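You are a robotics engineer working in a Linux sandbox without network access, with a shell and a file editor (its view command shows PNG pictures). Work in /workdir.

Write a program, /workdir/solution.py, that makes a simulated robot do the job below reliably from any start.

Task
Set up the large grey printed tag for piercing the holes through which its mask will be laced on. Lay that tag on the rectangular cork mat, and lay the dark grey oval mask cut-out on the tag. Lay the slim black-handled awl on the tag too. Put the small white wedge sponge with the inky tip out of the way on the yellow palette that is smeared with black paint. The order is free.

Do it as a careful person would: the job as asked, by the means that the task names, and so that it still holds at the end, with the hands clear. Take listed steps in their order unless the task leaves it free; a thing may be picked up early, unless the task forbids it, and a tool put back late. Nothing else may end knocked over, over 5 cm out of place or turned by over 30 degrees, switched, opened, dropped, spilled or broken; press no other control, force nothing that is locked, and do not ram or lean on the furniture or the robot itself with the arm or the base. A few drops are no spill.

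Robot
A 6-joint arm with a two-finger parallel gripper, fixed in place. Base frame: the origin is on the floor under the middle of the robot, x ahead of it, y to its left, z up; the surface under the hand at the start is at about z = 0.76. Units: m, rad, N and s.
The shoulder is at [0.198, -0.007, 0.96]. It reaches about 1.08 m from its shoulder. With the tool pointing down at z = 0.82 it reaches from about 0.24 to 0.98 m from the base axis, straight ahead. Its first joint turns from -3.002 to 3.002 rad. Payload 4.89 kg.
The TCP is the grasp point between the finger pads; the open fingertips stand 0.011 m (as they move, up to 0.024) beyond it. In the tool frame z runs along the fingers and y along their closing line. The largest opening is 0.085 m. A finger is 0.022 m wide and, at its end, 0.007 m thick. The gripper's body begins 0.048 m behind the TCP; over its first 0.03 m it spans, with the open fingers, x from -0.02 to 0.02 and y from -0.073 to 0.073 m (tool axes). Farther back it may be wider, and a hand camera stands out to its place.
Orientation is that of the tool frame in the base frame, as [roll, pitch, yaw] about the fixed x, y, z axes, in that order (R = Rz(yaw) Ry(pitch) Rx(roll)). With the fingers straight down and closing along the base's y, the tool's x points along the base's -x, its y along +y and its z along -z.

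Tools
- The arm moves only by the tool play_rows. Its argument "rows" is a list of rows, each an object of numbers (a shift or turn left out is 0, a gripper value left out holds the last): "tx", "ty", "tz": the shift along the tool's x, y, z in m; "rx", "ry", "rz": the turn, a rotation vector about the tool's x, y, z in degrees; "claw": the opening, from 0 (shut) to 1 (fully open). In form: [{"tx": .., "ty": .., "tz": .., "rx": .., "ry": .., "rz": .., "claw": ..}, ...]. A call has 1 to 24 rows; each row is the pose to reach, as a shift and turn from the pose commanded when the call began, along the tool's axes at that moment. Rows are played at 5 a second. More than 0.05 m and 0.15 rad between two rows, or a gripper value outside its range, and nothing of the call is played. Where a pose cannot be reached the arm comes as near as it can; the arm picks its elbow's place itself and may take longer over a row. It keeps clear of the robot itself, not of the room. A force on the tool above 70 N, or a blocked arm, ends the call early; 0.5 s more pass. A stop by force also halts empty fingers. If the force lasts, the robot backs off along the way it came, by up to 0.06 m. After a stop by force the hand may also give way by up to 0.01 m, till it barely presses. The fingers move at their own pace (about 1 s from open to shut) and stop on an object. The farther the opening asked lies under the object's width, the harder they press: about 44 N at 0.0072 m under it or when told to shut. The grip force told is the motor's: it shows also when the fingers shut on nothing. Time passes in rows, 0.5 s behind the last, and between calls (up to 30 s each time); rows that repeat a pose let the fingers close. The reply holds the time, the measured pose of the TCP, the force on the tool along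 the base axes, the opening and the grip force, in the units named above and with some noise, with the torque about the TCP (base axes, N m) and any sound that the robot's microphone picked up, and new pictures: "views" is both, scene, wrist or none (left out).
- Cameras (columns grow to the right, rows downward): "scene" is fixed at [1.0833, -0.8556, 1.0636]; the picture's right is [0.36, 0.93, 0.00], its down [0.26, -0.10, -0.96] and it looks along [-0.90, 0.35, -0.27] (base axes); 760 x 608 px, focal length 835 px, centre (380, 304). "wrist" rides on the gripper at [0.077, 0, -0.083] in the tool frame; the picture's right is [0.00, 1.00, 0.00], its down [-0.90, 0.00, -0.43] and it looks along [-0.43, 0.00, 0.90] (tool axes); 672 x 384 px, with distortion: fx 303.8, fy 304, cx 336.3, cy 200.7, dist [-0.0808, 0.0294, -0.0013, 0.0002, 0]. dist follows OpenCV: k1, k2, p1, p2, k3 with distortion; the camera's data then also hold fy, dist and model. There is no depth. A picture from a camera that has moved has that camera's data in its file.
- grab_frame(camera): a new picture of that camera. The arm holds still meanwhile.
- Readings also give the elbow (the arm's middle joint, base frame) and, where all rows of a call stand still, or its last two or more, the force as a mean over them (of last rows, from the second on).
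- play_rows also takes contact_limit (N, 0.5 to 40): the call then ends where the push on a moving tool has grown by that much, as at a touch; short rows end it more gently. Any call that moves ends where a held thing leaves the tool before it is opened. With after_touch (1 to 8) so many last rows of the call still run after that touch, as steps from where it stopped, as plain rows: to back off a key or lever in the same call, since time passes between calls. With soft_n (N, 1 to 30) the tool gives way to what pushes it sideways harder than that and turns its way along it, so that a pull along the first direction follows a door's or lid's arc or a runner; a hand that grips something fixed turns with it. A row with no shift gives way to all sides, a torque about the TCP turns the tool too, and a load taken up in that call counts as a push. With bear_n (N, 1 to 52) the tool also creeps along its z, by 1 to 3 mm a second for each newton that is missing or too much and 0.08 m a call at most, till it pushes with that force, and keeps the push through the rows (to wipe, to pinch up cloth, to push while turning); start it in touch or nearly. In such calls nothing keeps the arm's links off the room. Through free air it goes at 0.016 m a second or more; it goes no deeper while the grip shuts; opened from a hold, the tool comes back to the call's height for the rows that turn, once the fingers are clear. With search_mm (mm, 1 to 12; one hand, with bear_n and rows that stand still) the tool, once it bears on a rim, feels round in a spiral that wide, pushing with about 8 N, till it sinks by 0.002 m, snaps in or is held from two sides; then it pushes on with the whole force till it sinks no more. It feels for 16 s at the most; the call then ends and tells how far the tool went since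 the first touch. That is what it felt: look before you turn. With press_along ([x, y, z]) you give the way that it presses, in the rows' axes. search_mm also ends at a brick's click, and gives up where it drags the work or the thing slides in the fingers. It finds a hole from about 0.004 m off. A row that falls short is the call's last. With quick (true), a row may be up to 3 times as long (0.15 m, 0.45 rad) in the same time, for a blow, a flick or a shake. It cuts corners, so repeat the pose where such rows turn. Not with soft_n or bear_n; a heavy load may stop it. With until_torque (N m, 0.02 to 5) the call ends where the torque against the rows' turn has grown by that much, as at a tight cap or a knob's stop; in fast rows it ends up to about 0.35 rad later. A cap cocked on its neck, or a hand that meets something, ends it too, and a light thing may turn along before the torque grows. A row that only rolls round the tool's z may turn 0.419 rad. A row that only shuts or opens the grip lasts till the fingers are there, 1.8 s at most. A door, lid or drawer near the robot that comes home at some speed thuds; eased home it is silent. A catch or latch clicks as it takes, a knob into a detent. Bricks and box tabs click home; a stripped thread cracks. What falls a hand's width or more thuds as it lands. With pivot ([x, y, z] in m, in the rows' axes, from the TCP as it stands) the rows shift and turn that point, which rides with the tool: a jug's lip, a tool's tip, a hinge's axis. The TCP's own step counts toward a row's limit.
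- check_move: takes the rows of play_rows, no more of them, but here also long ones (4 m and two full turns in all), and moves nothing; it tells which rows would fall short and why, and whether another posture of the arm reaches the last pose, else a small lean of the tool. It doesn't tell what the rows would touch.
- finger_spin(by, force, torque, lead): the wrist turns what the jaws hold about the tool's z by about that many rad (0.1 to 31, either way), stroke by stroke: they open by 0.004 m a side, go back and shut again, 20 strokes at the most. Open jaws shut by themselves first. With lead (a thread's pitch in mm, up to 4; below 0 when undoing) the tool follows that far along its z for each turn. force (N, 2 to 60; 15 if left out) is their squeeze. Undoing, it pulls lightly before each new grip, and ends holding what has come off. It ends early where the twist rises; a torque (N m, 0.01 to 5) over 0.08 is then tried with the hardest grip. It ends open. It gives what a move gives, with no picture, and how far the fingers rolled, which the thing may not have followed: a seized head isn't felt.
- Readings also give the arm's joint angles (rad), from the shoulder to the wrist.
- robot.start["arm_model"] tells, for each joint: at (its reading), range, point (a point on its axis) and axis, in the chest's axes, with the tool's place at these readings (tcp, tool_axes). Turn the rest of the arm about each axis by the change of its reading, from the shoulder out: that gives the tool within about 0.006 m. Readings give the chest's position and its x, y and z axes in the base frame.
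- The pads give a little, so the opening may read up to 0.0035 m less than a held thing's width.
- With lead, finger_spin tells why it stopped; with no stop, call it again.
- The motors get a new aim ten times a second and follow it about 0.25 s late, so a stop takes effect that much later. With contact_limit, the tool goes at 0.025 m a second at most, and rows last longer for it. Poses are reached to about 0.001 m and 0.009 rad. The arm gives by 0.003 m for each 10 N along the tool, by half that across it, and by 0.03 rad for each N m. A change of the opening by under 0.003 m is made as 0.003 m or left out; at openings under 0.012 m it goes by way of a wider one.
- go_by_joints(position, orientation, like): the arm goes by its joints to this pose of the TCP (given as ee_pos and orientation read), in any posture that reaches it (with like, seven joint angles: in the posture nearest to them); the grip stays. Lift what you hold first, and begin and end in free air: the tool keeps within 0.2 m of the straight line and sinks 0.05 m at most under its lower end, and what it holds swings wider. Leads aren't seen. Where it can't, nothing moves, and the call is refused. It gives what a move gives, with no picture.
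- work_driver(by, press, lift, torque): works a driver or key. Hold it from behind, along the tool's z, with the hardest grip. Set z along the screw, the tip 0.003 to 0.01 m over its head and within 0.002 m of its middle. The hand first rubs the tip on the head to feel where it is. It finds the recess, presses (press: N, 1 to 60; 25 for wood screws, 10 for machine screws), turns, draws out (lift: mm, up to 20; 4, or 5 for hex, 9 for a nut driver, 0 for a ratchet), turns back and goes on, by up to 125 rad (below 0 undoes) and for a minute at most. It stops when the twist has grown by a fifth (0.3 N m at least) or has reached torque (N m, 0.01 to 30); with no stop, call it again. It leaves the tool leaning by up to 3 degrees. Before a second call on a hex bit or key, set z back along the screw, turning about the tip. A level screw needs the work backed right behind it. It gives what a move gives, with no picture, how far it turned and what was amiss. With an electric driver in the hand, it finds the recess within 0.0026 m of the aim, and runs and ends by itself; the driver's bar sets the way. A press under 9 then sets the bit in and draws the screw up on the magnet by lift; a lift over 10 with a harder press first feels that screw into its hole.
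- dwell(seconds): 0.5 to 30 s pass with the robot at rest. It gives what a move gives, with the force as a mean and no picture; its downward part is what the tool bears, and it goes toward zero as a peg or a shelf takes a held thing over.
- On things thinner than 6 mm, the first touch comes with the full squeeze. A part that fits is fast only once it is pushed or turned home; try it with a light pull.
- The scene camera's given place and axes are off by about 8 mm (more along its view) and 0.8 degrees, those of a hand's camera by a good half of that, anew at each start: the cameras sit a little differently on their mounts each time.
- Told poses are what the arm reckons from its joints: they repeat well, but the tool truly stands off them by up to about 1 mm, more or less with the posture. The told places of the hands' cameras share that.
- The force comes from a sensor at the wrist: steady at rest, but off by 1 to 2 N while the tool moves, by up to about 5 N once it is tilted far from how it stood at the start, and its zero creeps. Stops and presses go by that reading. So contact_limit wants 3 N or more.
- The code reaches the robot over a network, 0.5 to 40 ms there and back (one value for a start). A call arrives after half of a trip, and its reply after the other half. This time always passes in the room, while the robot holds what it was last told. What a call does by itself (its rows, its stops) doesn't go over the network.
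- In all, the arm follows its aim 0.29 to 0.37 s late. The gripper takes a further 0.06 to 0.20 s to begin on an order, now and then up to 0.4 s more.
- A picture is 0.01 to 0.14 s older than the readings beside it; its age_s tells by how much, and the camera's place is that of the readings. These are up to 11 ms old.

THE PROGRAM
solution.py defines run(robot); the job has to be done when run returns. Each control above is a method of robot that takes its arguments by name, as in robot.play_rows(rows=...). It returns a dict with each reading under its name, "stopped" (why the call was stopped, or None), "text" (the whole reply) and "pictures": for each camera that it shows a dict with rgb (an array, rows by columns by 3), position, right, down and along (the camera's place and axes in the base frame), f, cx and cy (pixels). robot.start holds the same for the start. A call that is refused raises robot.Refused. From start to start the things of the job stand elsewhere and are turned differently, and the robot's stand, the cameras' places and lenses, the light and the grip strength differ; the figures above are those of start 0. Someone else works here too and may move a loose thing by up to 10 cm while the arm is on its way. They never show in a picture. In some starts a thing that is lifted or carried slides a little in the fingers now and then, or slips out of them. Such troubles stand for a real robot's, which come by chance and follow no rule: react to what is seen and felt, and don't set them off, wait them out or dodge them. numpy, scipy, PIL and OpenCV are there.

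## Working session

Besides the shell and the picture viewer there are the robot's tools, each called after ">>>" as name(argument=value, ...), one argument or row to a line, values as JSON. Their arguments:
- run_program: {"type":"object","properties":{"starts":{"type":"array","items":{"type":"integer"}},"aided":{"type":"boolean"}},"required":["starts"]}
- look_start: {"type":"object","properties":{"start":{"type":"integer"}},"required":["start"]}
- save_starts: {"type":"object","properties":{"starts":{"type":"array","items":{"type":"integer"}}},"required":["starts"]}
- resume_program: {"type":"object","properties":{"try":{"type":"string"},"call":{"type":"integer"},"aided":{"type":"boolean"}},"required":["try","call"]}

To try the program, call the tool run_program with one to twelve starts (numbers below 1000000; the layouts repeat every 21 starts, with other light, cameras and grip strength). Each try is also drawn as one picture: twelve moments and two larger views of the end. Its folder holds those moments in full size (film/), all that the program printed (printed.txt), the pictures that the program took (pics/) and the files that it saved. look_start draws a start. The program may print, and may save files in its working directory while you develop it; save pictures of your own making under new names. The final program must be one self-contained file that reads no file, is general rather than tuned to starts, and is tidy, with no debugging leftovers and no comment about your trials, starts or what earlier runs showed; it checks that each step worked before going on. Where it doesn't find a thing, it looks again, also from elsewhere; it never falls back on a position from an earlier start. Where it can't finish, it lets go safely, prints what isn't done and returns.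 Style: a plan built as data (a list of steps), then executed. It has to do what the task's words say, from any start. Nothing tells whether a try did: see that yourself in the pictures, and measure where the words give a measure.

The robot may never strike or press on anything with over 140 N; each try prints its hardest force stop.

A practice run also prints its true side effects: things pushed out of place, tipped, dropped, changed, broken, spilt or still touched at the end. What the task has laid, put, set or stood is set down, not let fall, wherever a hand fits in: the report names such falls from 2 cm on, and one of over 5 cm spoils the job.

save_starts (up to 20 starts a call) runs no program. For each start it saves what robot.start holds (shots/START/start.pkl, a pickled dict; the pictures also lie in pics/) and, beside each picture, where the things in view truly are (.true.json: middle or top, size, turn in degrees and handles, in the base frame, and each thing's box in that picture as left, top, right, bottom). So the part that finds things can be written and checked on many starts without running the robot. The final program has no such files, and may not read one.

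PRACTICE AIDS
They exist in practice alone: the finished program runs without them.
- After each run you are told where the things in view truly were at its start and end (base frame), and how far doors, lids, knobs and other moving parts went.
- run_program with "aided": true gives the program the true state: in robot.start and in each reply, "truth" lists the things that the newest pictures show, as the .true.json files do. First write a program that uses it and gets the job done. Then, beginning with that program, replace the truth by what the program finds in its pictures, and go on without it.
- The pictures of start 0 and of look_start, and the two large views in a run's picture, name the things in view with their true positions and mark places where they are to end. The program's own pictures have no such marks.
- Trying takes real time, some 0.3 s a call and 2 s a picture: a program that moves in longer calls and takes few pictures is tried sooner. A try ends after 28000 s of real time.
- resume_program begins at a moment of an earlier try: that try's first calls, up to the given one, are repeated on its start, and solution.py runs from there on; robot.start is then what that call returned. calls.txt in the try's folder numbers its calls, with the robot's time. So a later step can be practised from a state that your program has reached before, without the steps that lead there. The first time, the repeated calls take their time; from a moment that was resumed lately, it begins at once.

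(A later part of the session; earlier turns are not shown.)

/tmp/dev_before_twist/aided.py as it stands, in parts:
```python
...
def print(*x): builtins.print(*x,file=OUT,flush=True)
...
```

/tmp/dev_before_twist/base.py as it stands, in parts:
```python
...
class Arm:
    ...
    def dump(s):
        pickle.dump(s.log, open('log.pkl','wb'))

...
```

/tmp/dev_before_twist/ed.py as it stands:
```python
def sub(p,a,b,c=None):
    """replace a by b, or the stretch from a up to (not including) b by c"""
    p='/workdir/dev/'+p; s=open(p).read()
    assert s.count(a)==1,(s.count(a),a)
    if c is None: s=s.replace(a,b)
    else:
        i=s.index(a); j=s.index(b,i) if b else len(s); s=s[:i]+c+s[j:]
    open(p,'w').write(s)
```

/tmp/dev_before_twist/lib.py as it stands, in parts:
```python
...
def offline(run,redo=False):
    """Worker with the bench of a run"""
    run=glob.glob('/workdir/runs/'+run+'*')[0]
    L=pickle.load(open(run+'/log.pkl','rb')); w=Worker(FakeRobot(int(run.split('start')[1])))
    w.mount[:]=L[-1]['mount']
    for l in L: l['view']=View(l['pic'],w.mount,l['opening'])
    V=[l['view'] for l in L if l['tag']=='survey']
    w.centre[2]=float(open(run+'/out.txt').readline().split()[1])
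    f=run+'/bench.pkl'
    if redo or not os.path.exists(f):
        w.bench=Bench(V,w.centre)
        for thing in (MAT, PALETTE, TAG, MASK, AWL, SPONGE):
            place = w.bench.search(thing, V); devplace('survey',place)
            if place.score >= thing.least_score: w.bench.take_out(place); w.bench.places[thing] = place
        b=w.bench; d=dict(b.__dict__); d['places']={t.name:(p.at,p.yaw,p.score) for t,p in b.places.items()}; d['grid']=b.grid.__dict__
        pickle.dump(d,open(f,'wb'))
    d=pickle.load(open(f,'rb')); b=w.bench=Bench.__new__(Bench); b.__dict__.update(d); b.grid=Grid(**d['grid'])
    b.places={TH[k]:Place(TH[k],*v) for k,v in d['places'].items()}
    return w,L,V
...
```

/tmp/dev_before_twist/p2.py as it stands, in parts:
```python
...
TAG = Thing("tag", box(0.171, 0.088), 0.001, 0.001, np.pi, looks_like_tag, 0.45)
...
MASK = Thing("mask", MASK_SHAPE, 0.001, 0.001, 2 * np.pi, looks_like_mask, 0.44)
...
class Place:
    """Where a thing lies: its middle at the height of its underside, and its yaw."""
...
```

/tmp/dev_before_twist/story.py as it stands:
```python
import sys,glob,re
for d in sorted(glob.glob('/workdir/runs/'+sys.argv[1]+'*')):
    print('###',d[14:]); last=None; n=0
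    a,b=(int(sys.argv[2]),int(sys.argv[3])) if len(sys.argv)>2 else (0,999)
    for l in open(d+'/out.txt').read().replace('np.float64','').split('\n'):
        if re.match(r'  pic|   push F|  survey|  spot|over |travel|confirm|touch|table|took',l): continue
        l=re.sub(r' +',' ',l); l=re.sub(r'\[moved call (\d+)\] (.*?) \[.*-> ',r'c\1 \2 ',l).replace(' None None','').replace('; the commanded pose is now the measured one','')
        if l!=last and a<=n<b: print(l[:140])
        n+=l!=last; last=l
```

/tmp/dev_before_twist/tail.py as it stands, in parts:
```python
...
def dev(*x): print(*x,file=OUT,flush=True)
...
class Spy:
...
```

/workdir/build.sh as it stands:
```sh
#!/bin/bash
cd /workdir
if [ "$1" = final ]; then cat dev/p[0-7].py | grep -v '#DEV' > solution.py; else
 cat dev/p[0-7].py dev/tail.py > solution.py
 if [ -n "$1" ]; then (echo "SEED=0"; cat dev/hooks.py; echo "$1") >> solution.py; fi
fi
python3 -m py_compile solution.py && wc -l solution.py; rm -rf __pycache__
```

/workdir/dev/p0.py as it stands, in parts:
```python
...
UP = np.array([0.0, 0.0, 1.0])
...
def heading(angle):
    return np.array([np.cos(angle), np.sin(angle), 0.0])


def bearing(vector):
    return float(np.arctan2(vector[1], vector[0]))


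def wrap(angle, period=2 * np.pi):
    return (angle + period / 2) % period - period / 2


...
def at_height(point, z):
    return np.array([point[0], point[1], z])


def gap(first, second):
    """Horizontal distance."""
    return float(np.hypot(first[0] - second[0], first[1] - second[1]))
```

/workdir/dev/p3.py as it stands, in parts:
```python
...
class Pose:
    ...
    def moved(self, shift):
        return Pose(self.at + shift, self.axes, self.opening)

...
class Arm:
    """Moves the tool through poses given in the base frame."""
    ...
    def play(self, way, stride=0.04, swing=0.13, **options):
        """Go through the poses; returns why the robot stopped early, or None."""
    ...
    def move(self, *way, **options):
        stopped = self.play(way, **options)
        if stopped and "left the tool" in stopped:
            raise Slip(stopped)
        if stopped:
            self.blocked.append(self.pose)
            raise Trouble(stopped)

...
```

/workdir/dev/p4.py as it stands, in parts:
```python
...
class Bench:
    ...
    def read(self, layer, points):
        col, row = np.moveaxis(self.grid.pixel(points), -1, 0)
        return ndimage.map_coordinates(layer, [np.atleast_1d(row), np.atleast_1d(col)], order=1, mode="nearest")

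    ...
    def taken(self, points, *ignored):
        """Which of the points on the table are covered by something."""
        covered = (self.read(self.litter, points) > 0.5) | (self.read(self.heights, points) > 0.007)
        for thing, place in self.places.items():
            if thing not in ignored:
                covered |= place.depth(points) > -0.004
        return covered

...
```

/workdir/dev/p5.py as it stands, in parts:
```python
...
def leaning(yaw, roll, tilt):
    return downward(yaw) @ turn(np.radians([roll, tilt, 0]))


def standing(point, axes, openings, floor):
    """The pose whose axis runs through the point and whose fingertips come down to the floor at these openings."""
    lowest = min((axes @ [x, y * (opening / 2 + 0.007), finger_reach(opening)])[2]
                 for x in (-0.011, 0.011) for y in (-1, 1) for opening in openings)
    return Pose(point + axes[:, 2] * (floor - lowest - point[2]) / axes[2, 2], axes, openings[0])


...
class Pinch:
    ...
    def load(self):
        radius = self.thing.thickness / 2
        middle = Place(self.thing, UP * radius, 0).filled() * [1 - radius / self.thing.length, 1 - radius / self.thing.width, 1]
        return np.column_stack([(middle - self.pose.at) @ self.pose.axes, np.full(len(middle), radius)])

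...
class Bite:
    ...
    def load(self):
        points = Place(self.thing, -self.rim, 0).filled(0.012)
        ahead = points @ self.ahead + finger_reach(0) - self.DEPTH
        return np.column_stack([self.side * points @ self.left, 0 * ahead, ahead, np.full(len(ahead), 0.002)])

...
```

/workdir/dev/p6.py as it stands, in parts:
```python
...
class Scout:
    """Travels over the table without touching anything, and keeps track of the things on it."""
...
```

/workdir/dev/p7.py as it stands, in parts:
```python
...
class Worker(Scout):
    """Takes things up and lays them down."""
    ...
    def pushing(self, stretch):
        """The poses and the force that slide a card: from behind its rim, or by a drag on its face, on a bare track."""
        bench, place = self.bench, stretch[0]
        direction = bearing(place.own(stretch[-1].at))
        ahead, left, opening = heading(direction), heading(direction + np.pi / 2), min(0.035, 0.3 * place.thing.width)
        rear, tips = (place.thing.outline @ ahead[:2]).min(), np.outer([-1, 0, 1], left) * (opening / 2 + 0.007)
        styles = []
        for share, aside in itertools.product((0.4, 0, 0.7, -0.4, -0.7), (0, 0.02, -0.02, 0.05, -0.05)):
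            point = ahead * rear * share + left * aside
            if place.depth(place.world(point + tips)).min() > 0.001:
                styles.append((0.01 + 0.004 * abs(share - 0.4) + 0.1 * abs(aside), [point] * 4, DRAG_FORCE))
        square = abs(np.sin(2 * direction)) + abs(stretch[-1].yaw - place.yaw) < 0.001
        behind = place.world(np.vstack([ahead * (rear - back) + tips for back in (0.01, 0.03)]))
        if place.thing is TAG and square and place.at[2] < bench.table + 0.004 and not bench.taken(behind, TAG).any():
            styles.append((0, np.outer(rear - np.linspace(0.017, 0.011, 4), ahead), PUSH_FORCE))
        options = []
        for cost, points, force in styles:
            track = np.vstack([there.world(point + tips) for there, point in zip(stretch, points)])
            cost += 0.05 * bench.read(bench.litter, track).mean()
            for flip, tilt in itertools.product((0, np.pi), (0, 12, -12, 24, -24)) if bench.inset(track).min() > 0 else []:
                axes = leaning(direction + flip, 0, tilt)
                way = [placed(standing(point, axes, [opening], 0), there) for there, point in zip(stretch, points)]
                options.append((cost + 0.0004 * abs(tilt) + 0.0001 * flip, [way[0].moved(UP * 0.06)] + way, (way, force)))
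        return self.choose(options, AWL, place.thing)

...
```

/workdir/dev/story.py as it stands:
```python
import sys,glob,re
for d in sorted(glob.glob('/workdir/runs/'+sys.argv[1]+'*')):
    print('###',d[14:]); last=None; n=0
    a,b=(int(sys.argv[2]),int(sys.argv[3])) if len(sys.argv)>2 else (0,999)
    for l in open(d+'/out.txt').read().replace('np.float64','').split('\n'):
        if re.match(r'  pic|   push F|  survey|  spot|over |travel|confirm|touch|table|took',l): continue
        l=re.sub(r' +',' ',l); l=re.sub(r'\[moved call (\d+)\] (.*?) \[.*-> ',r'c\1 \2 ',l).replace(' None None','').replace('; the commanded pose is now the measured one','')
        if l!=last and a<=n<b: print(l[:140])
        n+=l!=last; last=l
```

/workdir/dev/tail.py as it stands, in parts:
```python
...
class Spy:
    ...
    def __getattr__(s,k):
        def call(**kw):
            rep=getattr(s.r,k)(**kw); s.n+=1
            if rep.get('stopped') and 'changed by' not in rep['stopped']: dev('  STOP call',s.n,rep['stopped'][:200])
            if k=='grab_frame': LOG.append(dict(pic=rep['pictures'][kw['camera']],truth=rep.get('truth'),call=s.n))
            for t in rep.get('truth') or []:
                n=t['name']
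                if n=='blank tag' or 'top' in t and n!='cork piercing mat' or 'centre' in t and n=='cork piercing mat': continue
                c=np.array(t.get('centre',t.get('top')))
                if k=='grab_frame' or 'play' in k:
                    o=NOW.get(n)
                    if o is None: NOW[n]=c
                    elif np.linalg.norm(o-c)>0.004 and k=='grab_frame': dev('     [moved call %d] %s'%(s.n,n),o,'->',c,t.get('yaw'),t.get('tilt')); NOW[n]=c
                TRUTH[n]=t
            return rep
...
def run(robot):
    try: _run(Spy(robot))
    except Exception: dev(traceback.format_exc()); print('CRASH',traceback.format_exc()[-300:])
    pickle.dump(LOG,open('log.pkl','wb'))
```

>>> run_program(
  starts=[134,135,136,137],
  aided=true,
)

```text
start 134: the program ran to its end; ended at 1338 s after 485 calls; force stops 0; side effects: none; picture: runs/026_start134/film.png
truly, at the start (base frame, m): printed tag middle [0.491, -0.517, 0.761], turned -137.0 degrees; cork piercing mat top [0.736, -0.615, 0.768], turned -135.0 degrees; mask cut-out middle [0.495, -0.665, 0.804], turned -135.0 degrees; awl middle [0.257, -0.443, 0.767], turned 60.0 degrees; wedge sponge middle [0.301, -0.588, 0.767]; paint palette middle [0.371, -0.761, 0.765], turned -135.0 degrees; ink roller middle [0.112, -0.647, 0.77], turned -135.0 degrees; rubber roller middle [0.144, -0.679, 0.777], turned to -0.0 degrees (shut 0.0, open 360.0); computer mouse middle [0.177, -0.76, 0.773], turned -135.0 degrees; coffee mug middle [0.293, -0.712, 0.81], turned -127.0 degrees; marker pen middle [0.041, -0.903, 0.769], turned 35.0 degrees; plastic cup middle [0.253, -0.821, 0.797], turned -135.0 degrees; plastic spatula middle [0.309, -0.765, 0.764], turned -135.0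 degrees; marker pen cap middle [0.07, -0.943, 0.769], turned 35.0 degrees; cup of creamer middle [0.17, -0.933, 0.788], turned -135.0 degrees
truly, at the end (base frame, m): printed tag middle [0.738, -0.619, 0.769], turned -43.0 degrees; cork piercing mat top [0.736, -0.616, 0.768], turned -135.0 degrees; mask cut-out middle [0.495, -0.352, 0.761], turned -36.0 degrees; awl middle [0.73, -0.627, 0.776], turned -133.0 degrees; wedge sponge middle [0.374, -0.752, 0.775]; paint palette middle [0.371, -0.761, 0.765], turned -135.0 degrees; coffee mug middle [0.293, -0.712, 0.81], turned -127.0 degrees; plastic spatula middle [0.309, -0.765, 0.764], turned -134.0 degrees; plastic cup middle [0.253, -0.821, 0.797], turned -135.0 degrees; rinse jar middle [0.316, -0.859, 0.813], turned -135.0 degrees; plastic card middle [0.363, -0.788, 0.767], turned -135.0 degrees; long eyelash yarn middle [0.408, -0.733, 0.761]; cord offcut middle [0.41, -0.701, 0.761]; short eyelash yarn middle [0.398, -0.628, 0.761]; computer mouse middle [0.177, -0.76, 0.773], turned -135.0 degrees; thread spool middle [0.493, -0.662, 0.782], turned -135.0 degrees
truly, parts that move: rubber roller turns from 0 (shut) to 360 (open) degrees: -0 at the start, -8.1 to 15.6 on the way, 1.5 at the end; binder clip handle turns from 0 (shut) to 32 (open) degrees: -0 at the start, -0 to -0 on the way, -0 at the end; punch pin slides from 0 (shut) to 6 (open) mm: -0 at the start, -0 to -0 on the way, -0 at the end; punch lever turns from 0 (shut) to 24 (open) degrees: -0 at the start, -0 to -0 on the way, -0 at the end
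Not done: lay the mask on the tag (the mask has been moved).

start 135: the program ran to its end; ended at 607 s after 237 calls; force stops 0; side effects: none; picture: runs/026_start135/film.png
truly, at the start (base frame, m): printed tag middle [0.526, -0.482, 0.761], turned -137.0 degrees; cork piercing mat top [0.771, -0.58, 0.768], turned -135.0 degrees; mask cut-out middle [0.53, -0.629, 0.804], turned -135.0 degrees; awl middle [0.361, -0.45, 0.767], turned 112.0 degrees; wedge sponge middle [0.336, -0.553, 0.767]; paint palette middle [0.406, -0.725, 0.765], turned -135.0 degrees; ink roller middle [0.147, -0.611, 0.77], turned -135.0 degrees; rubber roller middle [0.179, -0.643, 0.777], turned to -0.0 degrees (shut 0.0, open 360.0); coffee mug middle [0.329, -0.677, 0.81], turned -127.0 degrees; computer mouse middle [0.212, -0.725, 0.773], turned -135.0 degrees; plastic cup middle [0.289, -0.786, 0.797], turned -135.0 degrees; plastic spatula middle [0.345, -0.73, 0.764], turned -135.0 degrees; short eyelash yarn middle [0.433, -0.593, 0.761]; marker pen middle [0.077, -0.867, 0.769], turned 35.0 degrees; cord offcut middle [0.445, -0.666, 0.761]; plastic card middle [0.398, -0.752, 0.767], turned -135.0 degrees
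truly, at the end (base frame, m): printed tag middle [0.774, -0.581, 0.769], turned -45.0 degrees; cork piercing mat top [0.771, -0.58, 0.768], turned -135.0 degrees; mask cut-out middle [0.787, -0.592, 0.77], turned -38.0 degrees; awl middle [0.761, -0.554, 0.776], turned 45.0 degrees; wedge sponge middle [0.399, -0.716, 0.775]; paint palette middle [0.406, -0.725, 0.765], turned -135.0 degrees; coffee mug middle [0.329, -0.677, 0.81], turned -127.0 degrees; plastic spatula middle [0.345, -0.73, 0.764], turned -135.0 degrees; plastic cup middle [0.289, -0.786, 0.797], turned -135.0 degrees; plastic card middle [0.399, -0.752, 0.767], turned -135.0 degrees; rinse jar middle [0.351, -0.823, 0.813], turned -135.0 degrees; long eyelash yarn middle [0.444, -0.697, 0.761]; cord offcut middle [0.445, -0.666, 0.761]; short eyelash yarn middle [0.433, -0.593, 0.761]; computer mouse middle [0.212, -0.725, 0.773], turned -135.0 degrees; thread spool middle [0.529, -0.627, 0.782], turned -135.0 degrees
truly, parts that move: rubber roller turns from 0 (shut) to 360 (open) degrees: -0 at the start, -0 to -0 on the way, -0 at the end; binder clip handle turns from 0 (shut) to 32 (open) degrees: -0 at the start, -0 to -0 on the way, -0 at the end; punch lever turns from 0 (shut) to 24 (open) degrees: -0 at the start, -0 to -0 on the way, -0 at the end

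start 136: the program ran to its end; ended at 1504 s after 507 calls; force stops 1, the hardest at 190 N; side effects: none; picture: runs/026_start136/film.png
truly, at the start (base frame, m): printed tag middle [0.455, -0.482, 0.761], turned -137.0 degrees; cork piercing mat top [0.7, -0.58, 0.768], turned -135.0 degrees; mask cut-out middle [0.46, -0.629, 0.804], turned -135.0 degrees; awl middle [0.212, -0.438, 0.767], turned -101.0 degrees; wedge sponge middle [0.265, -0.553, 0.767]; paint palette middle [0.336, -0.725, 0.765], turned -135.0 degrees; painted sheet middle [0.573, -0.249, 0.76], its own corners [[0.552, -0.129, 0.76], [0.453, -0.228, 0.76], [0.593, -0.368, 0.761], [0.692, -0.269, 0.76]], 100% lying open; leaf stencil middle [0.555, -0.331, 0.761], its own corners [[0.565, -0.197, 0.761], [0.448, -0.25, 0.761], [0.545, -0.464, 0.76], [0.661, -0.412, 0.761]], 100% lying open; small glue bottle middle [0.674, -0.332, 0.768], turned -66.0 degrees; lid middle [0.683, -0.419, 0.818], turned 15.0 degrees; shallow paint pot middle [0.68, -0.37, 0.768], turned -135.0 degrees; brick stencil middle [0.633, -0.409, 0.76], its own corners [[0.633, -0.335, 0.76], [0.582, -0.355, 0.76], [0.633, -0.483, 0.76], [0.684, -0.463, 0.76]], 100% lying open; medium jar middle [0.683, -0.419, 0.79], turned 15.0 degrees; gel plate middle [0.771, -0.177, 0.766], turned -135.0 degrees; rubber stamp middle [0.813, -0.035, 0.799], turned -45.0 degrees; glue stick cap middle [0.884, -0.106, 0.84], turned -135.0 degrees
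truly, at the end (base frame, m): printed tag middle [0.704, -0.583, 0.769], turned -44.0 degrees; cork piercing mat top [0.7, -0.58, 0.768], turned -135.0 degrees; mask cut-out middle [0.381, -0.348, 0.794], turned -135.0 degrees; awl middle [0.698, -0.589, 0.776], turned -134.0 degrees; wedge sponge middle [0.339, -0.717, 0.775]; paint palette middle [0.336, -0.725, 0.765], turned -135.0 degrees; coffee mug middle [0.258, -0.677, 0.81], turned -127.0 degrees; plastic spatula middle [0.274, -0.73, 0.764], turned -135.0 degrees; plastic cup middle [0.218, -0.786, 0.797], turned -135.0 degrees; rinse jar middle [0.28, -0.823, 0.813], turned -135.0 degrees; plastic card middle [0.328, -0.752, 0.767], turned -135.0 degrees; long eyelash yarn middle [0.373, -0.697, 0.761]; cord offcut middle [0.374, -0.666, 0.761]; short eyelash yarn middle [0.362, -0.593, 0.761]; computer mouse middle [0.141, -0.725, 0.773], turned -135.0 degrees; thread spool middle [0.458, -0.627, 0.782], turned -135.0 degrees
truly, parts that move: rubber roller turns from 0 (shut) to 360 (open) degrees: -0 at the start, -25.6 to 14.7 on the way, 5.1 at the end; punch pin slides from 0 (shut) to 6 (open) mm: -0 at the start, -0 to -0 on the way, -0 at the end; punch lever turns from 0 (shut) to 24 (open) degrees: -0 at the start, -0 to -0 on the way, -0 at the end; binder clip handle turns from 0 (shut) to 32 (open) degrees: -0 at the start, -0 to -0 on the way, -0 at the end
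Not done: lay the mask on the tag (the arm fell short).

start 137: the program ran to its end; ended at 1058 s after 406 calls; force stops 1, the hardest at 70 N; side effects: none; picture: runs/026_start137/film.png
truly, at the start (base frame, m): printed tag middle [0.526, -0.552, 0.761], turned -137.0 degrees; cork piercing mat top [0.771, -0.65, 0.768], turned -135.0 degrees; mask cut-out middle [0.53, -0.7, 0.804], turned -135.0 degrees; awl middle [0.287, -0.574, 0.767], turned -116.0 degrees; wedge sponge middle [0.336, -0.623, 0.767]; paint palette middle [0.406, -0.796, 0.765], turned -135.0 degrees; painted sheet middle [0.644, -0.319, 0.76], its own corners [[0.623, -0.2, 0.76], [0.524, -0.299, 0.76], [0.664, -0.439, 0.761], [0.763, -0.34, 0.76]], 100% lying open; rubber stamp middle [0.884, -0.106, 0.799], turned -45.0 degrees; leaf stencil middle [0.626, -0.401, 0.761], its own corners [[0.636, -0.268, 0.761], [0.519, -0.32, 0.761], [0.615, -0.535, 0.76], [0.732, -0.482, 0.761]], 100% lying open; gel plate middle [0.842, -0.247, 0.766], turned -135.0 degrees; elastic offcut middle [0.713, -0.402, 0.761]; small glue bottle middle [0.745, -0.403, 0.768], turned -66.0 degrees
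truly, at the end (base frame, m): printed tag middle [0.774, -0.654, 0.769], turned -43.0 degrees; cork piercing mat top [0.771, -0.651, 0.768], turned -135.0 degrees; mask cut-out middle [0.214, -0.523, 0.761], turned -101.0 degrees; awl middle [0.765, -0.659, 0.776], turned -133.0 degrees; wedge sponge middle [0.401, -0.787, 0.775]; paint palette middle [0.407, -0.796, 0.765], turned -135.0 degrees; coffee mug middle [0.329, -0.747, 0.81], turned -127.0 degrees; plastic spatula middle [0.346, -0.801, 0.764], turned -135.0 degrees; plastic cup middle [0.289, -0.856, 0.797], turned -135.0 degrees; plastic card middle [0.399, -0.823, 0.767], turned -135.0 degrees; rinse jar middle [0.351, -0.894, 0.813], turned -135.0 degrees; long eyelash yarn middle [0.444, -0.768, 0.761]; cord offcut middle [0.445, -0.736, 0.761]; short eyelash yarn middle [0.433, -0.664, 0.761]; computer mouse middle [0.212, -0.796, 0.773], turned -135.0 degrees; thread spool middle [0.528, -0.698, 0.782], turned -135.0 degrees
truly, parts that move: rubber roller turns from 0 (shut) to 360 (open) degrees: -0 at the start, -0 to -0 on the way, -0 at the end; punch lever turns from 0 (shut) to 24 (open) degrees: -0 at the start, -0 to -0 on the way, -0 at the end; ink pad lid turns from 0 (shut) to 180 (open) degrees: 180 at the start, 180 to 180 on the way, 180 at the end; binder clip handle turns from 0 (shut) to 32 (open) degrees: -0 at the start, -0 to -0 on the way, -0 at the end; water spray trigger turns from 0 (shut) to 20 (open) degrees: -0 at the start, -0 to -0 on the way, -0 at the end
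Not done: lay the mask on the tag (the arm fell short).
```

```bash
cd /workdir; python3 dev/story.py 026_start136 | grep -v "^overhang\|wedge sponge" | cut -c1-125
```

```text
### 026_start136
TEST shove [-0.032 0.05 0. ] 20
== lay the sponge on the palette t=116.7
 c50 printed tag [ 0.439 -0.452 0.761] -131.0 0
plan sponge room 0.0137 cost 0.0057 grip cost 0.0045
TROUBLE the sponge has been moved
plan sponge room 0.0140 cost 0.0060 grip cost 0.0048
== lay the tag on the mat t=173.2
slide cost 0.9 effort 0.9 to [ 0.308 -0.337] twist 0 stretches 2 F 3.5
plan awl room 0.0140 cost 0.0040 grip cost 0.0000
 c97 awl [ 0.238 -0.526 0.767] -101.0 45
slide cost 0.9 effort 0.9 to [ 0.308 -0.337] twist 0 stretches 2 F 3.5
 c111 printed tag [ 0.443 -0.478 0.761] -130.0 0
slide cost 1.0 effort 1.0 to [ 0.289 -0.349] twist 0 stretches 2 F 3.5
 c122 printed tag [ 0.366 -0.414 0.761] -131.0 0
slide cost 0.5 effort 0.5 to [ 0.289 -0.349] twist 0 stretches 1 F 3.5
 c133 printed tag [ 0.289 -0.348 0.761] -130.0 0
plan tag room 0.0140 cost 0.0025 bite 230 -0.049 -1 lay -45
 c141 printed tag [ 0.705 -0.583 0.825] -48.0 42
 c149 printed tag [ 0.704 -0.583 0.769] -44.0 0
== lay the mask on the tag t=383.6
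plan mask room 0.0123 cost 0.0134 bite 317 0 1 lay 31
TEST drop at 0.22
TROUBLE test: the held thing left the tool
 c167 mask cut-out [ 0.492 -0.59 0.761] -118.0 0
slide cost 2.7 effort 2.7 to [ 0.316 -0.307] twist 0 stretches 3 F 6.0
 c185 mask cut-out [ 0.437 -0.504 0.761] -119.0 0
slide cost 2.2 effort 2.2 to [ 0.316 -0.307] twist 0 stretches 2 F 6.0
 c198 mask cut-out [ 0.388 -0.425 0.761] -119.0 0
slide cost 1.7 effort 1.7 to [ 0.316 -0.307] twist 0 stretches 2 F 6.0
 c211 mask cut-out [ 0.355 -0.37 0.761] -118.0 0
slide cost 1.4 effort 1.4 to [ 0.316 -0.307] twist 0 stretches 1 F 6.0
 c224 mask cut-out [ 0.321 -0.317 0.761] -117.0 0
slide cost 0.1 effort 0.1 to [ 0.309 -0.311] twist 0 stretches 1 F 6.0
 c241 mask cut-out [ 0.31 -0.311 0.761] -117.0 0
slide cost 2.9 effort 1.9 to [ 0.404 -0.253] twist -20 stretches 2 F 6.0
 c255 mask cut-out [ 0.359 -0.315 0.761] -125.0 0
slide cost 0.2 effort 0.2 to [ 0.33 -0.298] twist 0 stretches 1 F 6.0
 STOP call 265 stopped in row 4: the force on the tool passed its limit at 190 N (the readings are from after the stop)
TROUBLE stopped in row 4: the force on the tool passed its limit at 190 N (the readings are from after the stop)
 c270 mask cut-out [ 0.381 -0.348 0.794] -135.0 90
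slide cost 10.5 effort 4.2 to [ 0.286 -0.327] twist 80 stretches 4 F 6.0
plan awl room 0.0140 cost 0.0038 grip cost 0.0000
 c336 awl [ 0.328 -0.496 0.767] -102.0 45
slide cost 11.7 effort 3.2 to [ 0.346 -0.287] twist 0 stretches 4 F 6.0
TROUBLE the arm fell short
slide cost 10.4 effort 4.2 to [ 0.286 -0.327] twist 80 stretches 4 F 6.0
TROUBLE the mask has been moved
slide cost 10.5 effort 4.2 to [ 0.286 -0.327] twist 80 stretches 4 F 6.0
TROUBLE the arm fell short
slide cost 17.0 effort 4.2 to [ 0.354 -0.283] twist 60 stretches 4 F 6.0
TROUBLE the arm fell short
slide cost 14.5 effort 3.1 to [ 0.346 -0.287] twist 0 stretches 4 F 6.0
TROUBLE the arm fell short
 c462 ink roller [ 0.069 -0.615 0.77 ] -125.0 0
slide cost 13.4 effort 4.3 to [ 0.306 -0.313] twist 80 stretches 4 F 6.0
TROUBLE the mask has been moved
slide cost 13.4 effort 4.3 to [ 0.306 -0.313] twist 80 stretches 4 F 6.0
TROUBLE the arm fell short
== lay the awl on the tag t=1428.0
 c488 rubber roller [ 0.103 -0.639 0.777]
 c488 ink roller [ 0.064 -0.617 0.77 ] -119.0 0
plan awl room 0.0140 cost -0.0240 grip cost 0.0000
 c497 awl [ 0.697 -0.591 0.801] -135.0 47
 c505 awl [ 0.698 -0.589 0.776] -134.0 45
== lay the sponge on the palette t=1488.7
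== lay the tag on the mat t=1504.1
== lay the mask on the tag t=1504.1
== lay the awl on the tag t=1504.1
```

```bash
cd /workdir; python3 dev/story.py 026_start13[47] | sed -n '/mask on the tag/,/awl on the tag/p' | grep -v "^overhang\|wedge sponge" | cut -c1-110 | head -130
```

```text
== lay the mask on the tag t=301.2
plan mask room 0.0139 cost 0.0134 bite 317 0 1 lay -118
TEST drop at 0.46
TROUBLE test: the held thing left the tool
 c136 mask cut-out [ 0.592 -0.588 0.761] -164.0 0
slide cost 2.7 effort 2.7 to [ 0.376 -0.325] twist 0 stretches 3 F 6.0
 c152 mask cut-out [ 0.53 -0.512 0.761] -163.0 0
slide cost 2.2 effort 2.2 to [ 0.376 -0.325] twist 0 stretches 2 F 6.0
 c167 mask cut-out [ 0.463 -0.432 0.761] -164.0 0
slide cost 1.7 effort 1.7 to [ 0.376 -0.325] twist 0 stretches 2 F 6.0
 c182 mask cut-out [ 0.426 -0.384 0.761] -164.0 0
slide cost 0.4 effort 0.4 to [ 0.401 -0.309] twist 0 stretches 1 F 6.0
 c195 mask cut-out [ 0.415 -0.35 0.761] -164.0 0
slide cost 0.2 effort 0.2 to [ 0.401 -0.307] twist 0 stretches 1 F 6.0
 c210 mask cut-out [ 0.402 -0.311 0.761] -164.0 0
slide cost 0.0 effort 0.0 to [ 0.402 -0.307] twist 0 stretches 1 F 6.0
plan mask room 0.0140 cost 0.0140 bite 375 0.025 1 lay -43
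 STOP call 230 stopped in row 9: the held thing left the tool
TROUBLE stopped in row 9: the held thing left the tool
 c234 mask cut-out [ 0.495 -0.352 0.761] -36.0 180
slide cost 3.6 effort 2.6 to [ 0.102 -0.585] twist 60 stretches 2 F 6.0
TROUBLE the arm fell short
slide cost 3.5 effort 2.5 to [ 0.102 -0.585] twist 60 stretches 2 F 6.0
TROUBLE the arm fell short
slide cost 3.5 effort 2.5 to [ 0.102 -0.585] twist 60 stretches 2 F 6.0
TROUBLE the mask has been moved
slide cost 3.5 effort 2.5 to [ 0.102 -0.585] twist 60 stretches 2 F 6.0
TROUBLE the arm fell short
slide cost 5.9 effort 2.7 to [ 0.306 -0.375] twist 0 stretches 4 F 6.0
plan awl room 0.0140 cost 0.0065 grip cost 0.0000
 c365 awl [ 0.404 -0.502 0.767] 60.0 27
slide cost 3.6 effort 2.6 to [ 0.102 -0.585] twist 60 stretches 2 F 6.0
TROUBLE the arm fell short
slide cost 5.9 effort 3.2 to [ 0.146 -0.525] twist 80 stretches 2 F 6.0
TROUBLE the arm fell short
slide cost 6.1 effort 3.1 to [ 0.376 -0.327] twist 0 stretches 4 F 6.0
TROUBLE the mask has been moved
== lay the awl on the tag t=1216.0
== lay the mask on the tag t=1337.8
== lay the awl on the tag t=1337.8
== lay the mask on the tag t=366.6
plan mask room 0.0138 cost 0.0137 bite 317 0 1 lay 17
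TEST drop at 0.54
TROUBLE test: the held thing left the tool
 c155 mask cut-out [ 0.641 -0.636 0.761] -106.0 0
slide cost 2.2 effort 2.2 to [ 0.21 -0.528] twist 0 stretches 4 F 6.0
 c171 mask cut-out [ 0.55 -0.613 0.761] -104.0 0
slide cost 1.8 effort 1.8 to [ 0.213 -0.527] twist 0 stretches 3 F 6.0
 STOP call 182 stopped in row 3: the force on the tool passed its limit at 70 N (the readings are from after t
TROUBLE stopped in row 3: the force on the tool passed its limit at 70 N (the readings are from after the stop
 c187 mask cut-out [ 0.483 -0.596 0.761] -103.0 0
slide cost 1.5 effort 1.5 to [ 0.2 -0.538] twist 0 stretches 3 F 6.0
 c202 mask cut-out [ 0.403 -0.58 0.761] -102.0 0
slide cost 1.1 effort 1.1 to [ 0.192 -0.547] twist 0 stretches 2 F 6.0
 c218 mask cut-out [ 0.317 -0.566 0.761] -102.0 0
slide cost 0.6 effort 0.6 to [ 0.196 -0.541] twist 0 stretches 1 F 6.0
 c233 mask cut-out [ 0.207 -0.543 0.761] -101.0 0
slide cost 0.1 effort 0.1 to [ 0.212 -0.524] twist 0 stretches 1 F 6.0
 c287 mask cut-out [ 0.212 -0.527 0.761] -101.0 0
slide cost 0.0 effort 0.0 to [ 0.215 -0.522] twist 0 stretches 1 F 6.0
 c298 mask cut-out [ 0.214 -0.523 0.761] -101.0 0
plan mask room 0.0140 cost 0.0140 bite 618 -0.025 -1 lay -43
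TROUBLE the arm fell short
plan mask room 0.0140 cost 0.0140 bite 618 -0.025 -1 lay -43
TROUBLE the arm fell short
plan mask room 0.0140 cost 0.0140 bite 621 -0.025 -1 lay -43
TROUBLE the arm fell short
plan mask room 0.0140 cost 0.0140 bite 618 -0.025 -1 lay -43
TROUBLE the arm fell short
plan mask room 0.0140 cost 0.0140 bite 618 -0.025 -1 lay -43
TROUBLE the arm fell short
plan mask room 0.0140 cost 0.0140 bite 616 -0.025 -1 lay -43
TROUBLE the arm fell short
plan mask room 0.0140 cost 0.0140 bite 616 -0.025 1 lay -43
TROUBLE the arm fell short
== lay the awl on the tag t=973.4
== lay the mask on the tag t=1058.4
== lay the awl on the tag t=1058.4
```

```bash
cd /workdir; cp shots/11/start.pkl /workdir/dev/somestart.pkl; cat > /tmp/probe.py <<'E'

def run(robot):
    r=Spy(robot); r.start=pickle.load(open('/workdir/dev/somestart.pkl','rb')); arm=Arm(r); arm.reading=robot.start; arm.aim=arm.pose
    def mask():
        t=TRUTH['mask cut-out']; return Place(MASK,at_height(t['centre'],0.76),np.radians(t['yaw']+90)),t
    r.grab_frame(camera='wrist')
    A,B=np.array([0.55,-0.585,0.76]),np.array([0.40,-0.52,0.76])
    def stroke(style,force,stride,opening=0.015,tilt=0):
        p,t=mask(); goal=A if gap(p.at,A)>gap(p.at,B) else B; d=bearing(goal-p.at); ah=heading(d); n=0.09
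        rear=((p.outline-p.at)@ah).min(); pt=p.at+ah*(0.4*rear if style=='face' else rear-0.017)
        flip=0 if np.cos(d-2.7)>0 else np.pi
        f=standing(pt,leaning(d+flip,0,tilt*(1 if not flip else -1)),[opening],0.76)
        arm.move(f.moved(UP*0.07)); r.grab_frame(camera='wrist'); z0=arm.reading['contact_force'][2]
        arm.move(f.moved(UP*0.009),stride=0.015); arm.play([f.moved(-UP*0.012)],stride=0.002,contact_limit=3.5); F=[]; st=None
        for k in range(3):
            missing=force-(arm.reading['contact_force'][2]-z0); pr=arm.aim.moved(-UP*np.clip(0.0003*missing,-0.001,0.00035*force))
            st=arm.play([pr,pr.moved(ah*n/3)],stride=stride,contact_limit=force+14); F.append(arm.reading['contact_force'][2]-z0)
            if st: break
        arm.play([arm.aim.moved(UP*0.006)]); arm.play([arm.aim.moved(UP*0.07)]); q,t=mask()
        print(style,force,stride,opening,tilt,'F',np.round(F,1),'went %.3f'%((q.at-p.at)@ah),'turn %.0f'%np.degrees(wrap(q.yaw-p.yaw)),t['tilt'],(st or '')[:70],flush=True)
        return t['tilt'] in (0,180)
    for a in TESTS:
        if not stroke(*a): break
TESTS=[('edge',3.5,0.005),('edge',3.5,0.002),('edge',3.5,0.001),('edge',6,0.002),('edge',3.5,0.002,0.015,12),('edge',3.5,0.002,0.015,-12),('edge',3.5,0.002,0.0),('edge',3.5,0.002,0.025),('face',2,0.005),('face',2,0.005),('face',3,0.005),('face',3,0.005),('face',3,0.002),('face',6,0.002),('face',6,0.005)]
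E
./build.sh "$(cat /tmp/probe.py)"; grep -n "" runs/026_start137/calls.txt | sed -n 170,173p
```

```text
1693 solution.py
170:170 460.6 s play_rows
171:171 460.6 s grab_frame
172:172 464.4 s play_rows
173:173 464.4 s grab_frame
```

>>> resume_program(
  try="026_start137",
  call=171,
  aided=true,
)

```text
start 137: the program ran to its end; ended at 694 s after 132 calls; force stops 1, the hardest at 70 N; side effects: none; picture: runs/027_start137/film.png
truly, at the start (base frame, m): printed tag middle [0.526, -0.552, 0.761], turned -137.0 degrees; cork piercing mat top [0.771, -0.65, 0.768], turned -135.0 degrees; mask cut-out middle [0.53, -0.7, 0.804], turned -135.0 degrees; awl middle [0.287, -0.574, 0.767], turned -116.0 degrees; wedge sponge middle [0.336, -0.623, 0.767]; paint palette middle [0.406, -0.796, 0.765], turned -135.0 degrees; painted sheet middle [0.644, -0.319, 0.76], its own corners [[0.623, -0.2, 0.76], [0.524, -0.299, 0.76], [0.664, -0.439, 0.761], [0.763, -0.34, 0.76]], 100% lying open; rubber stamp middle [0.884, -0.106, 0.799], turned -45.0 degrees; leaf stencil middle [0.626, -0.401, 0.761], its own corners [[0.636, -0.268, 0.761], [0.519, -0.32, 0.761], [0.615, -0.535, 0.76], [0.732, -0.482, 0.761]], 100% lying open; gel plate middle [0.842, -0.247, 0.766], turned -135.0 degrees; elastic offcut middle [0.713, -0.402, 0.761]; small glue bottle middle [0.745, -0.403, 0.768], turned -66.0 degrees
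truly, at the end (base frame, m): printed tag middle [0.774, -0.654, 0.769], turned -43.0 degrees; cork piercing mat top [0.771, -0.651, 0.768], turned -135.0 degrees; mask cut-out middle [0.53, -0.577, 0.761], turned -37.0 degrees; wedge sponge middle [0.401, -0.787, 0.775]; paint palette middle [0.407, -0.796, 0.765], turned -135.0 degrees; thread spool middle [0.528, -0.698, 0.782], turned -135.0 degrees; short eyelash yarn middle [0.433, -0.664, 0.761]; cord offcut middle [0.445, -0.736, 0.761]; brick stencil middle [0.704, -0.48, 0.76], its own corners [[0.704, -0.405, 0.76], [0.653, -0.426, 0.76], [0.704, -0.554, 0.76], [0.755, -0.533, 0.76]], 100% lying open; leaf stencil middle [0.626, -0.401, 0.761], its own corners [[0.636, -0.268, 0.761], [0.519, -0.32, 0.761], [0.615, -0.535, 0.76], [0.732, -0.482, 0.761]], 100% lying open; lever punch middle [0.649, -0.762, 0.782], turned -135.0 degrees; punch lever middle [0.656, -0.769, 0.826], turned to -0.0 degrees (shut 0.0, open 24.0); long eyelash yarn middle [0.444, -0.768, 0.761]; lid middle [0.754, -0.49, 0.818], turned 15.0 degrees; medium jar middle [0.754, -0.49, 0.79], turned 15.0 degrees; coffee mug middle [0.329, -0.747, 0.81], turned -127.0 degrees
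truly, parts that move: rubber roller turns from 0 (shut) to 360 (open) degrees: -0 at the start, -0 to -0 on the way, -0 at the end; punch lever turns from 0 (shut) to 24 (open) degrees: -0 at the start, -0 to -0 on the way, -0 at the end; ink pad lid turns from 0 (shut) to 180 (open) degrees: 180 at the start, 180 to 180 on the way, 180 at the end; binder clip handle turns from 0 (shut) to 32 (open) degrees: -0 at the start, -0 to -0 on the way, -0 at the end; water spray trigger turns from 0 (shut) to 20 (open) degrees: -0 at the start, -0 to -0 on the way, -0 at the end
edge 3.5 0.005 0.015 0 F [2.5 3.9 4.8] went 0.085 turn 1 0 
edge 3.5 0.002 0.015 0 F [2.8 3.2 3.2] went 0.072 turn 51 0 
edge 3.5 0.001 0.015 0 F [1.2] went 0.008 turn 2 0 stopped in row 22: the force on the tool passed its limit at 70 N (the
edge 6 0.002 0.015 0 F [5.7 5.5 4.4] went 0.080 turn 3 0 
edge 3.5 0.002 0.015 12 F [3.  1.9 5.2] went 0.064 turn 0 0 
edge 3.5 0.002 0.015 -12 F [2.9 3.4 4.3] went 0.082 turn 1 0 
edge 3.5 0.002 0.0 0 F [4.2 4.2 4.1] went 0.078 turn 4 0 
edge 3.5 0.002 0.025 0 F [2.6 3.7 3.2] went 0.076 turn 14 0 
face 2 0.005 0.015 0 F [1.  2.3 5.7] went 0.065 turn 5 0 
face 2 0.005 0.015 0 F [0.] went 0.015 turn -12 0 stopped in row 7: the force on the tool changed by as much as was aske
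face 3 0.005 0.015 0 F [1.6 4.  2.2] went 0.065 turn -2 0 
face 3 0.005 0.015 0 F [2.5 1.6 1.8] went 0.069 turn 2 0 
face 3 0.002 0.015 0 F [2.7 3.2 3.4] went 0.080 turn 0 0 
face 6 0.002 0.015 0 F [4.5 4.2 7.5] went 0.083 turn 0 0 
face 6 0.005 0.015 0 F [4.6 5.4 6.3] went 0.075 turn -2 0
```

```bash
cd /workdir; python3 - <<'E'
s=open('/tmp/probe.py').read()
s=s[:s.index('TESTS=')]+"TESTS=[('edge',2.5,0.005,0.02),('edge',2.5,0.005,0.02),('face',3,0.003),('face',3,0.003)]*20\n"
s=s.replace("print(style,force","dev(style,force").replace(",flush=True)",")")
open('/tmp/probe.py','w').write(s)
E
./build.sh "$(cat /tmp/probe.py)"
```

```text
1693 solution.py
```

>>> resume_program(
  try="026_start137",
  call=171,
  aided=true,
)

```text
start 137: the program ran to its end; ended at 1599 s after 717 calls; force stops 4, the hardest at 163 N; side effects: none; picture: runs/028_start137/film.png
truly, at the start (base frame, m): printed tag middle [0.526, -0.552, 0.761], turned -137.0 degrees; cork piercing mat top [0.771, -0.65, 0.768], turned -135.0 degrees; mask cut-out middle [0.53, -0.7, 0.804], turned -135.0 degrees; awl middle [0.287, -0.574, 0.767], turned -116.0 degrees; wedge sponge middle [0.336, -0.623, 0.767]; paint palette middle [0.406, -0.796, 0.765], turned -135.0 degrees; painted sheet middle [0.644, -0.319, 0.76], its own corners [[0.623, -0.2, 0.76], [0.524, -0.299, 0.76], [0.664, -0.439, 0.761], [0.763, -0.34, 0.76]], 100% lying open; rubber stamp middle [0.884, -0.106, 0.799], turned -45.0 degrees; leaf stencil middle [0.626, -0.401, 0.761], its own corners [[0.636, -0.268, 0.761], [0.519, -0.32, 0.761], [0.615, -0.535, 0.76], [0.732, -0.482, 0.761]], 100% lying open; gel plate middle [0.842, -0.247, 0.766], turned -135.0 degrees; elastic offcut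 middle [0.713, -0.402, 0.761]; small glue bottle middle [0.745, -0.403, 0.768], turned -66.0 degrees
truly, at the end (base frame, m): 
truly, parts that move: punch lever turns from 0 (shut) to 24 (open) degrees: -0 at the start, -0 to -0 on the way, -0 at the end; rubber roller turns from 0 (shut) to 360 (open) degrees: -0 at the start, -0 to -0 on the way, -0 at the end
```

```bash
cd /workdir; for s in edge face; do echo $s; grep "^$s" runs/028*/out.txt | sed 's/.*went //; s/ turn /\//; s/ 0 *$//; s/stopped in row [0-9]*: the force on the tool//' | tr '\n' ';'; echo; done
```

```text
edge
0.082/1;0.082/2;0.073/2;0.081/1;0.077/3;0.082/0;0.081/1;0.082/0;0.082/1;0.071/1;0.082/0;0.080/-1;0.080/0;0.081/0;0.082/1;0.082/0;0.078/21;0.039/28;0.067/0;0.077/0;0.046/0;0.083/2;0.073/-2;0.037/26 0  passed its limit at 70 N (the ;0.071/-13;0.077/18;0.074/-21;0.052/12;0.081/8;0.039/-139 180  passed its limit at 163 N (the;0.067/-24 180 ;0.063/-10 180 ;0.053/1 180 ;0.074/-2 180 ;0.072/-1 180 ;0.057/0 180 ;0.064/-3 180 ;0.059/4 180 ;0.072/-4 180 ;0.066/2 180 ;
face
0.065/0;0.046/0;0.082/1;0.078/1;0.075/-1;0.041/-1;0.072/0;0.050/0;0.049/1;0.059/-1;0.052/0;0.075/-1;0.055/1;0.050/0;0.078/1;0.067/-1;0.052/1;0.055/1;0.064/1;0.078/-1;0.051/0;0.062/0;0.027/0 0  passed its limit at 70 N (the ;0.076/0;0.075/-1;0.052/0;0.004/1 0  passed its limit at 70 N (the ;0.065/-1;0.053/-1 180 ;0.073/1 180 ;0.071/0 180 ;0.084/-1 180 ;0.041/0 180 ;0.071/-1 180 ;0.061/0 180 ;0.066/1 180 ;0.071/-1 180 ;0.063/0 180 ;0.075/0 180 ;0.072/0 180 ;
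```

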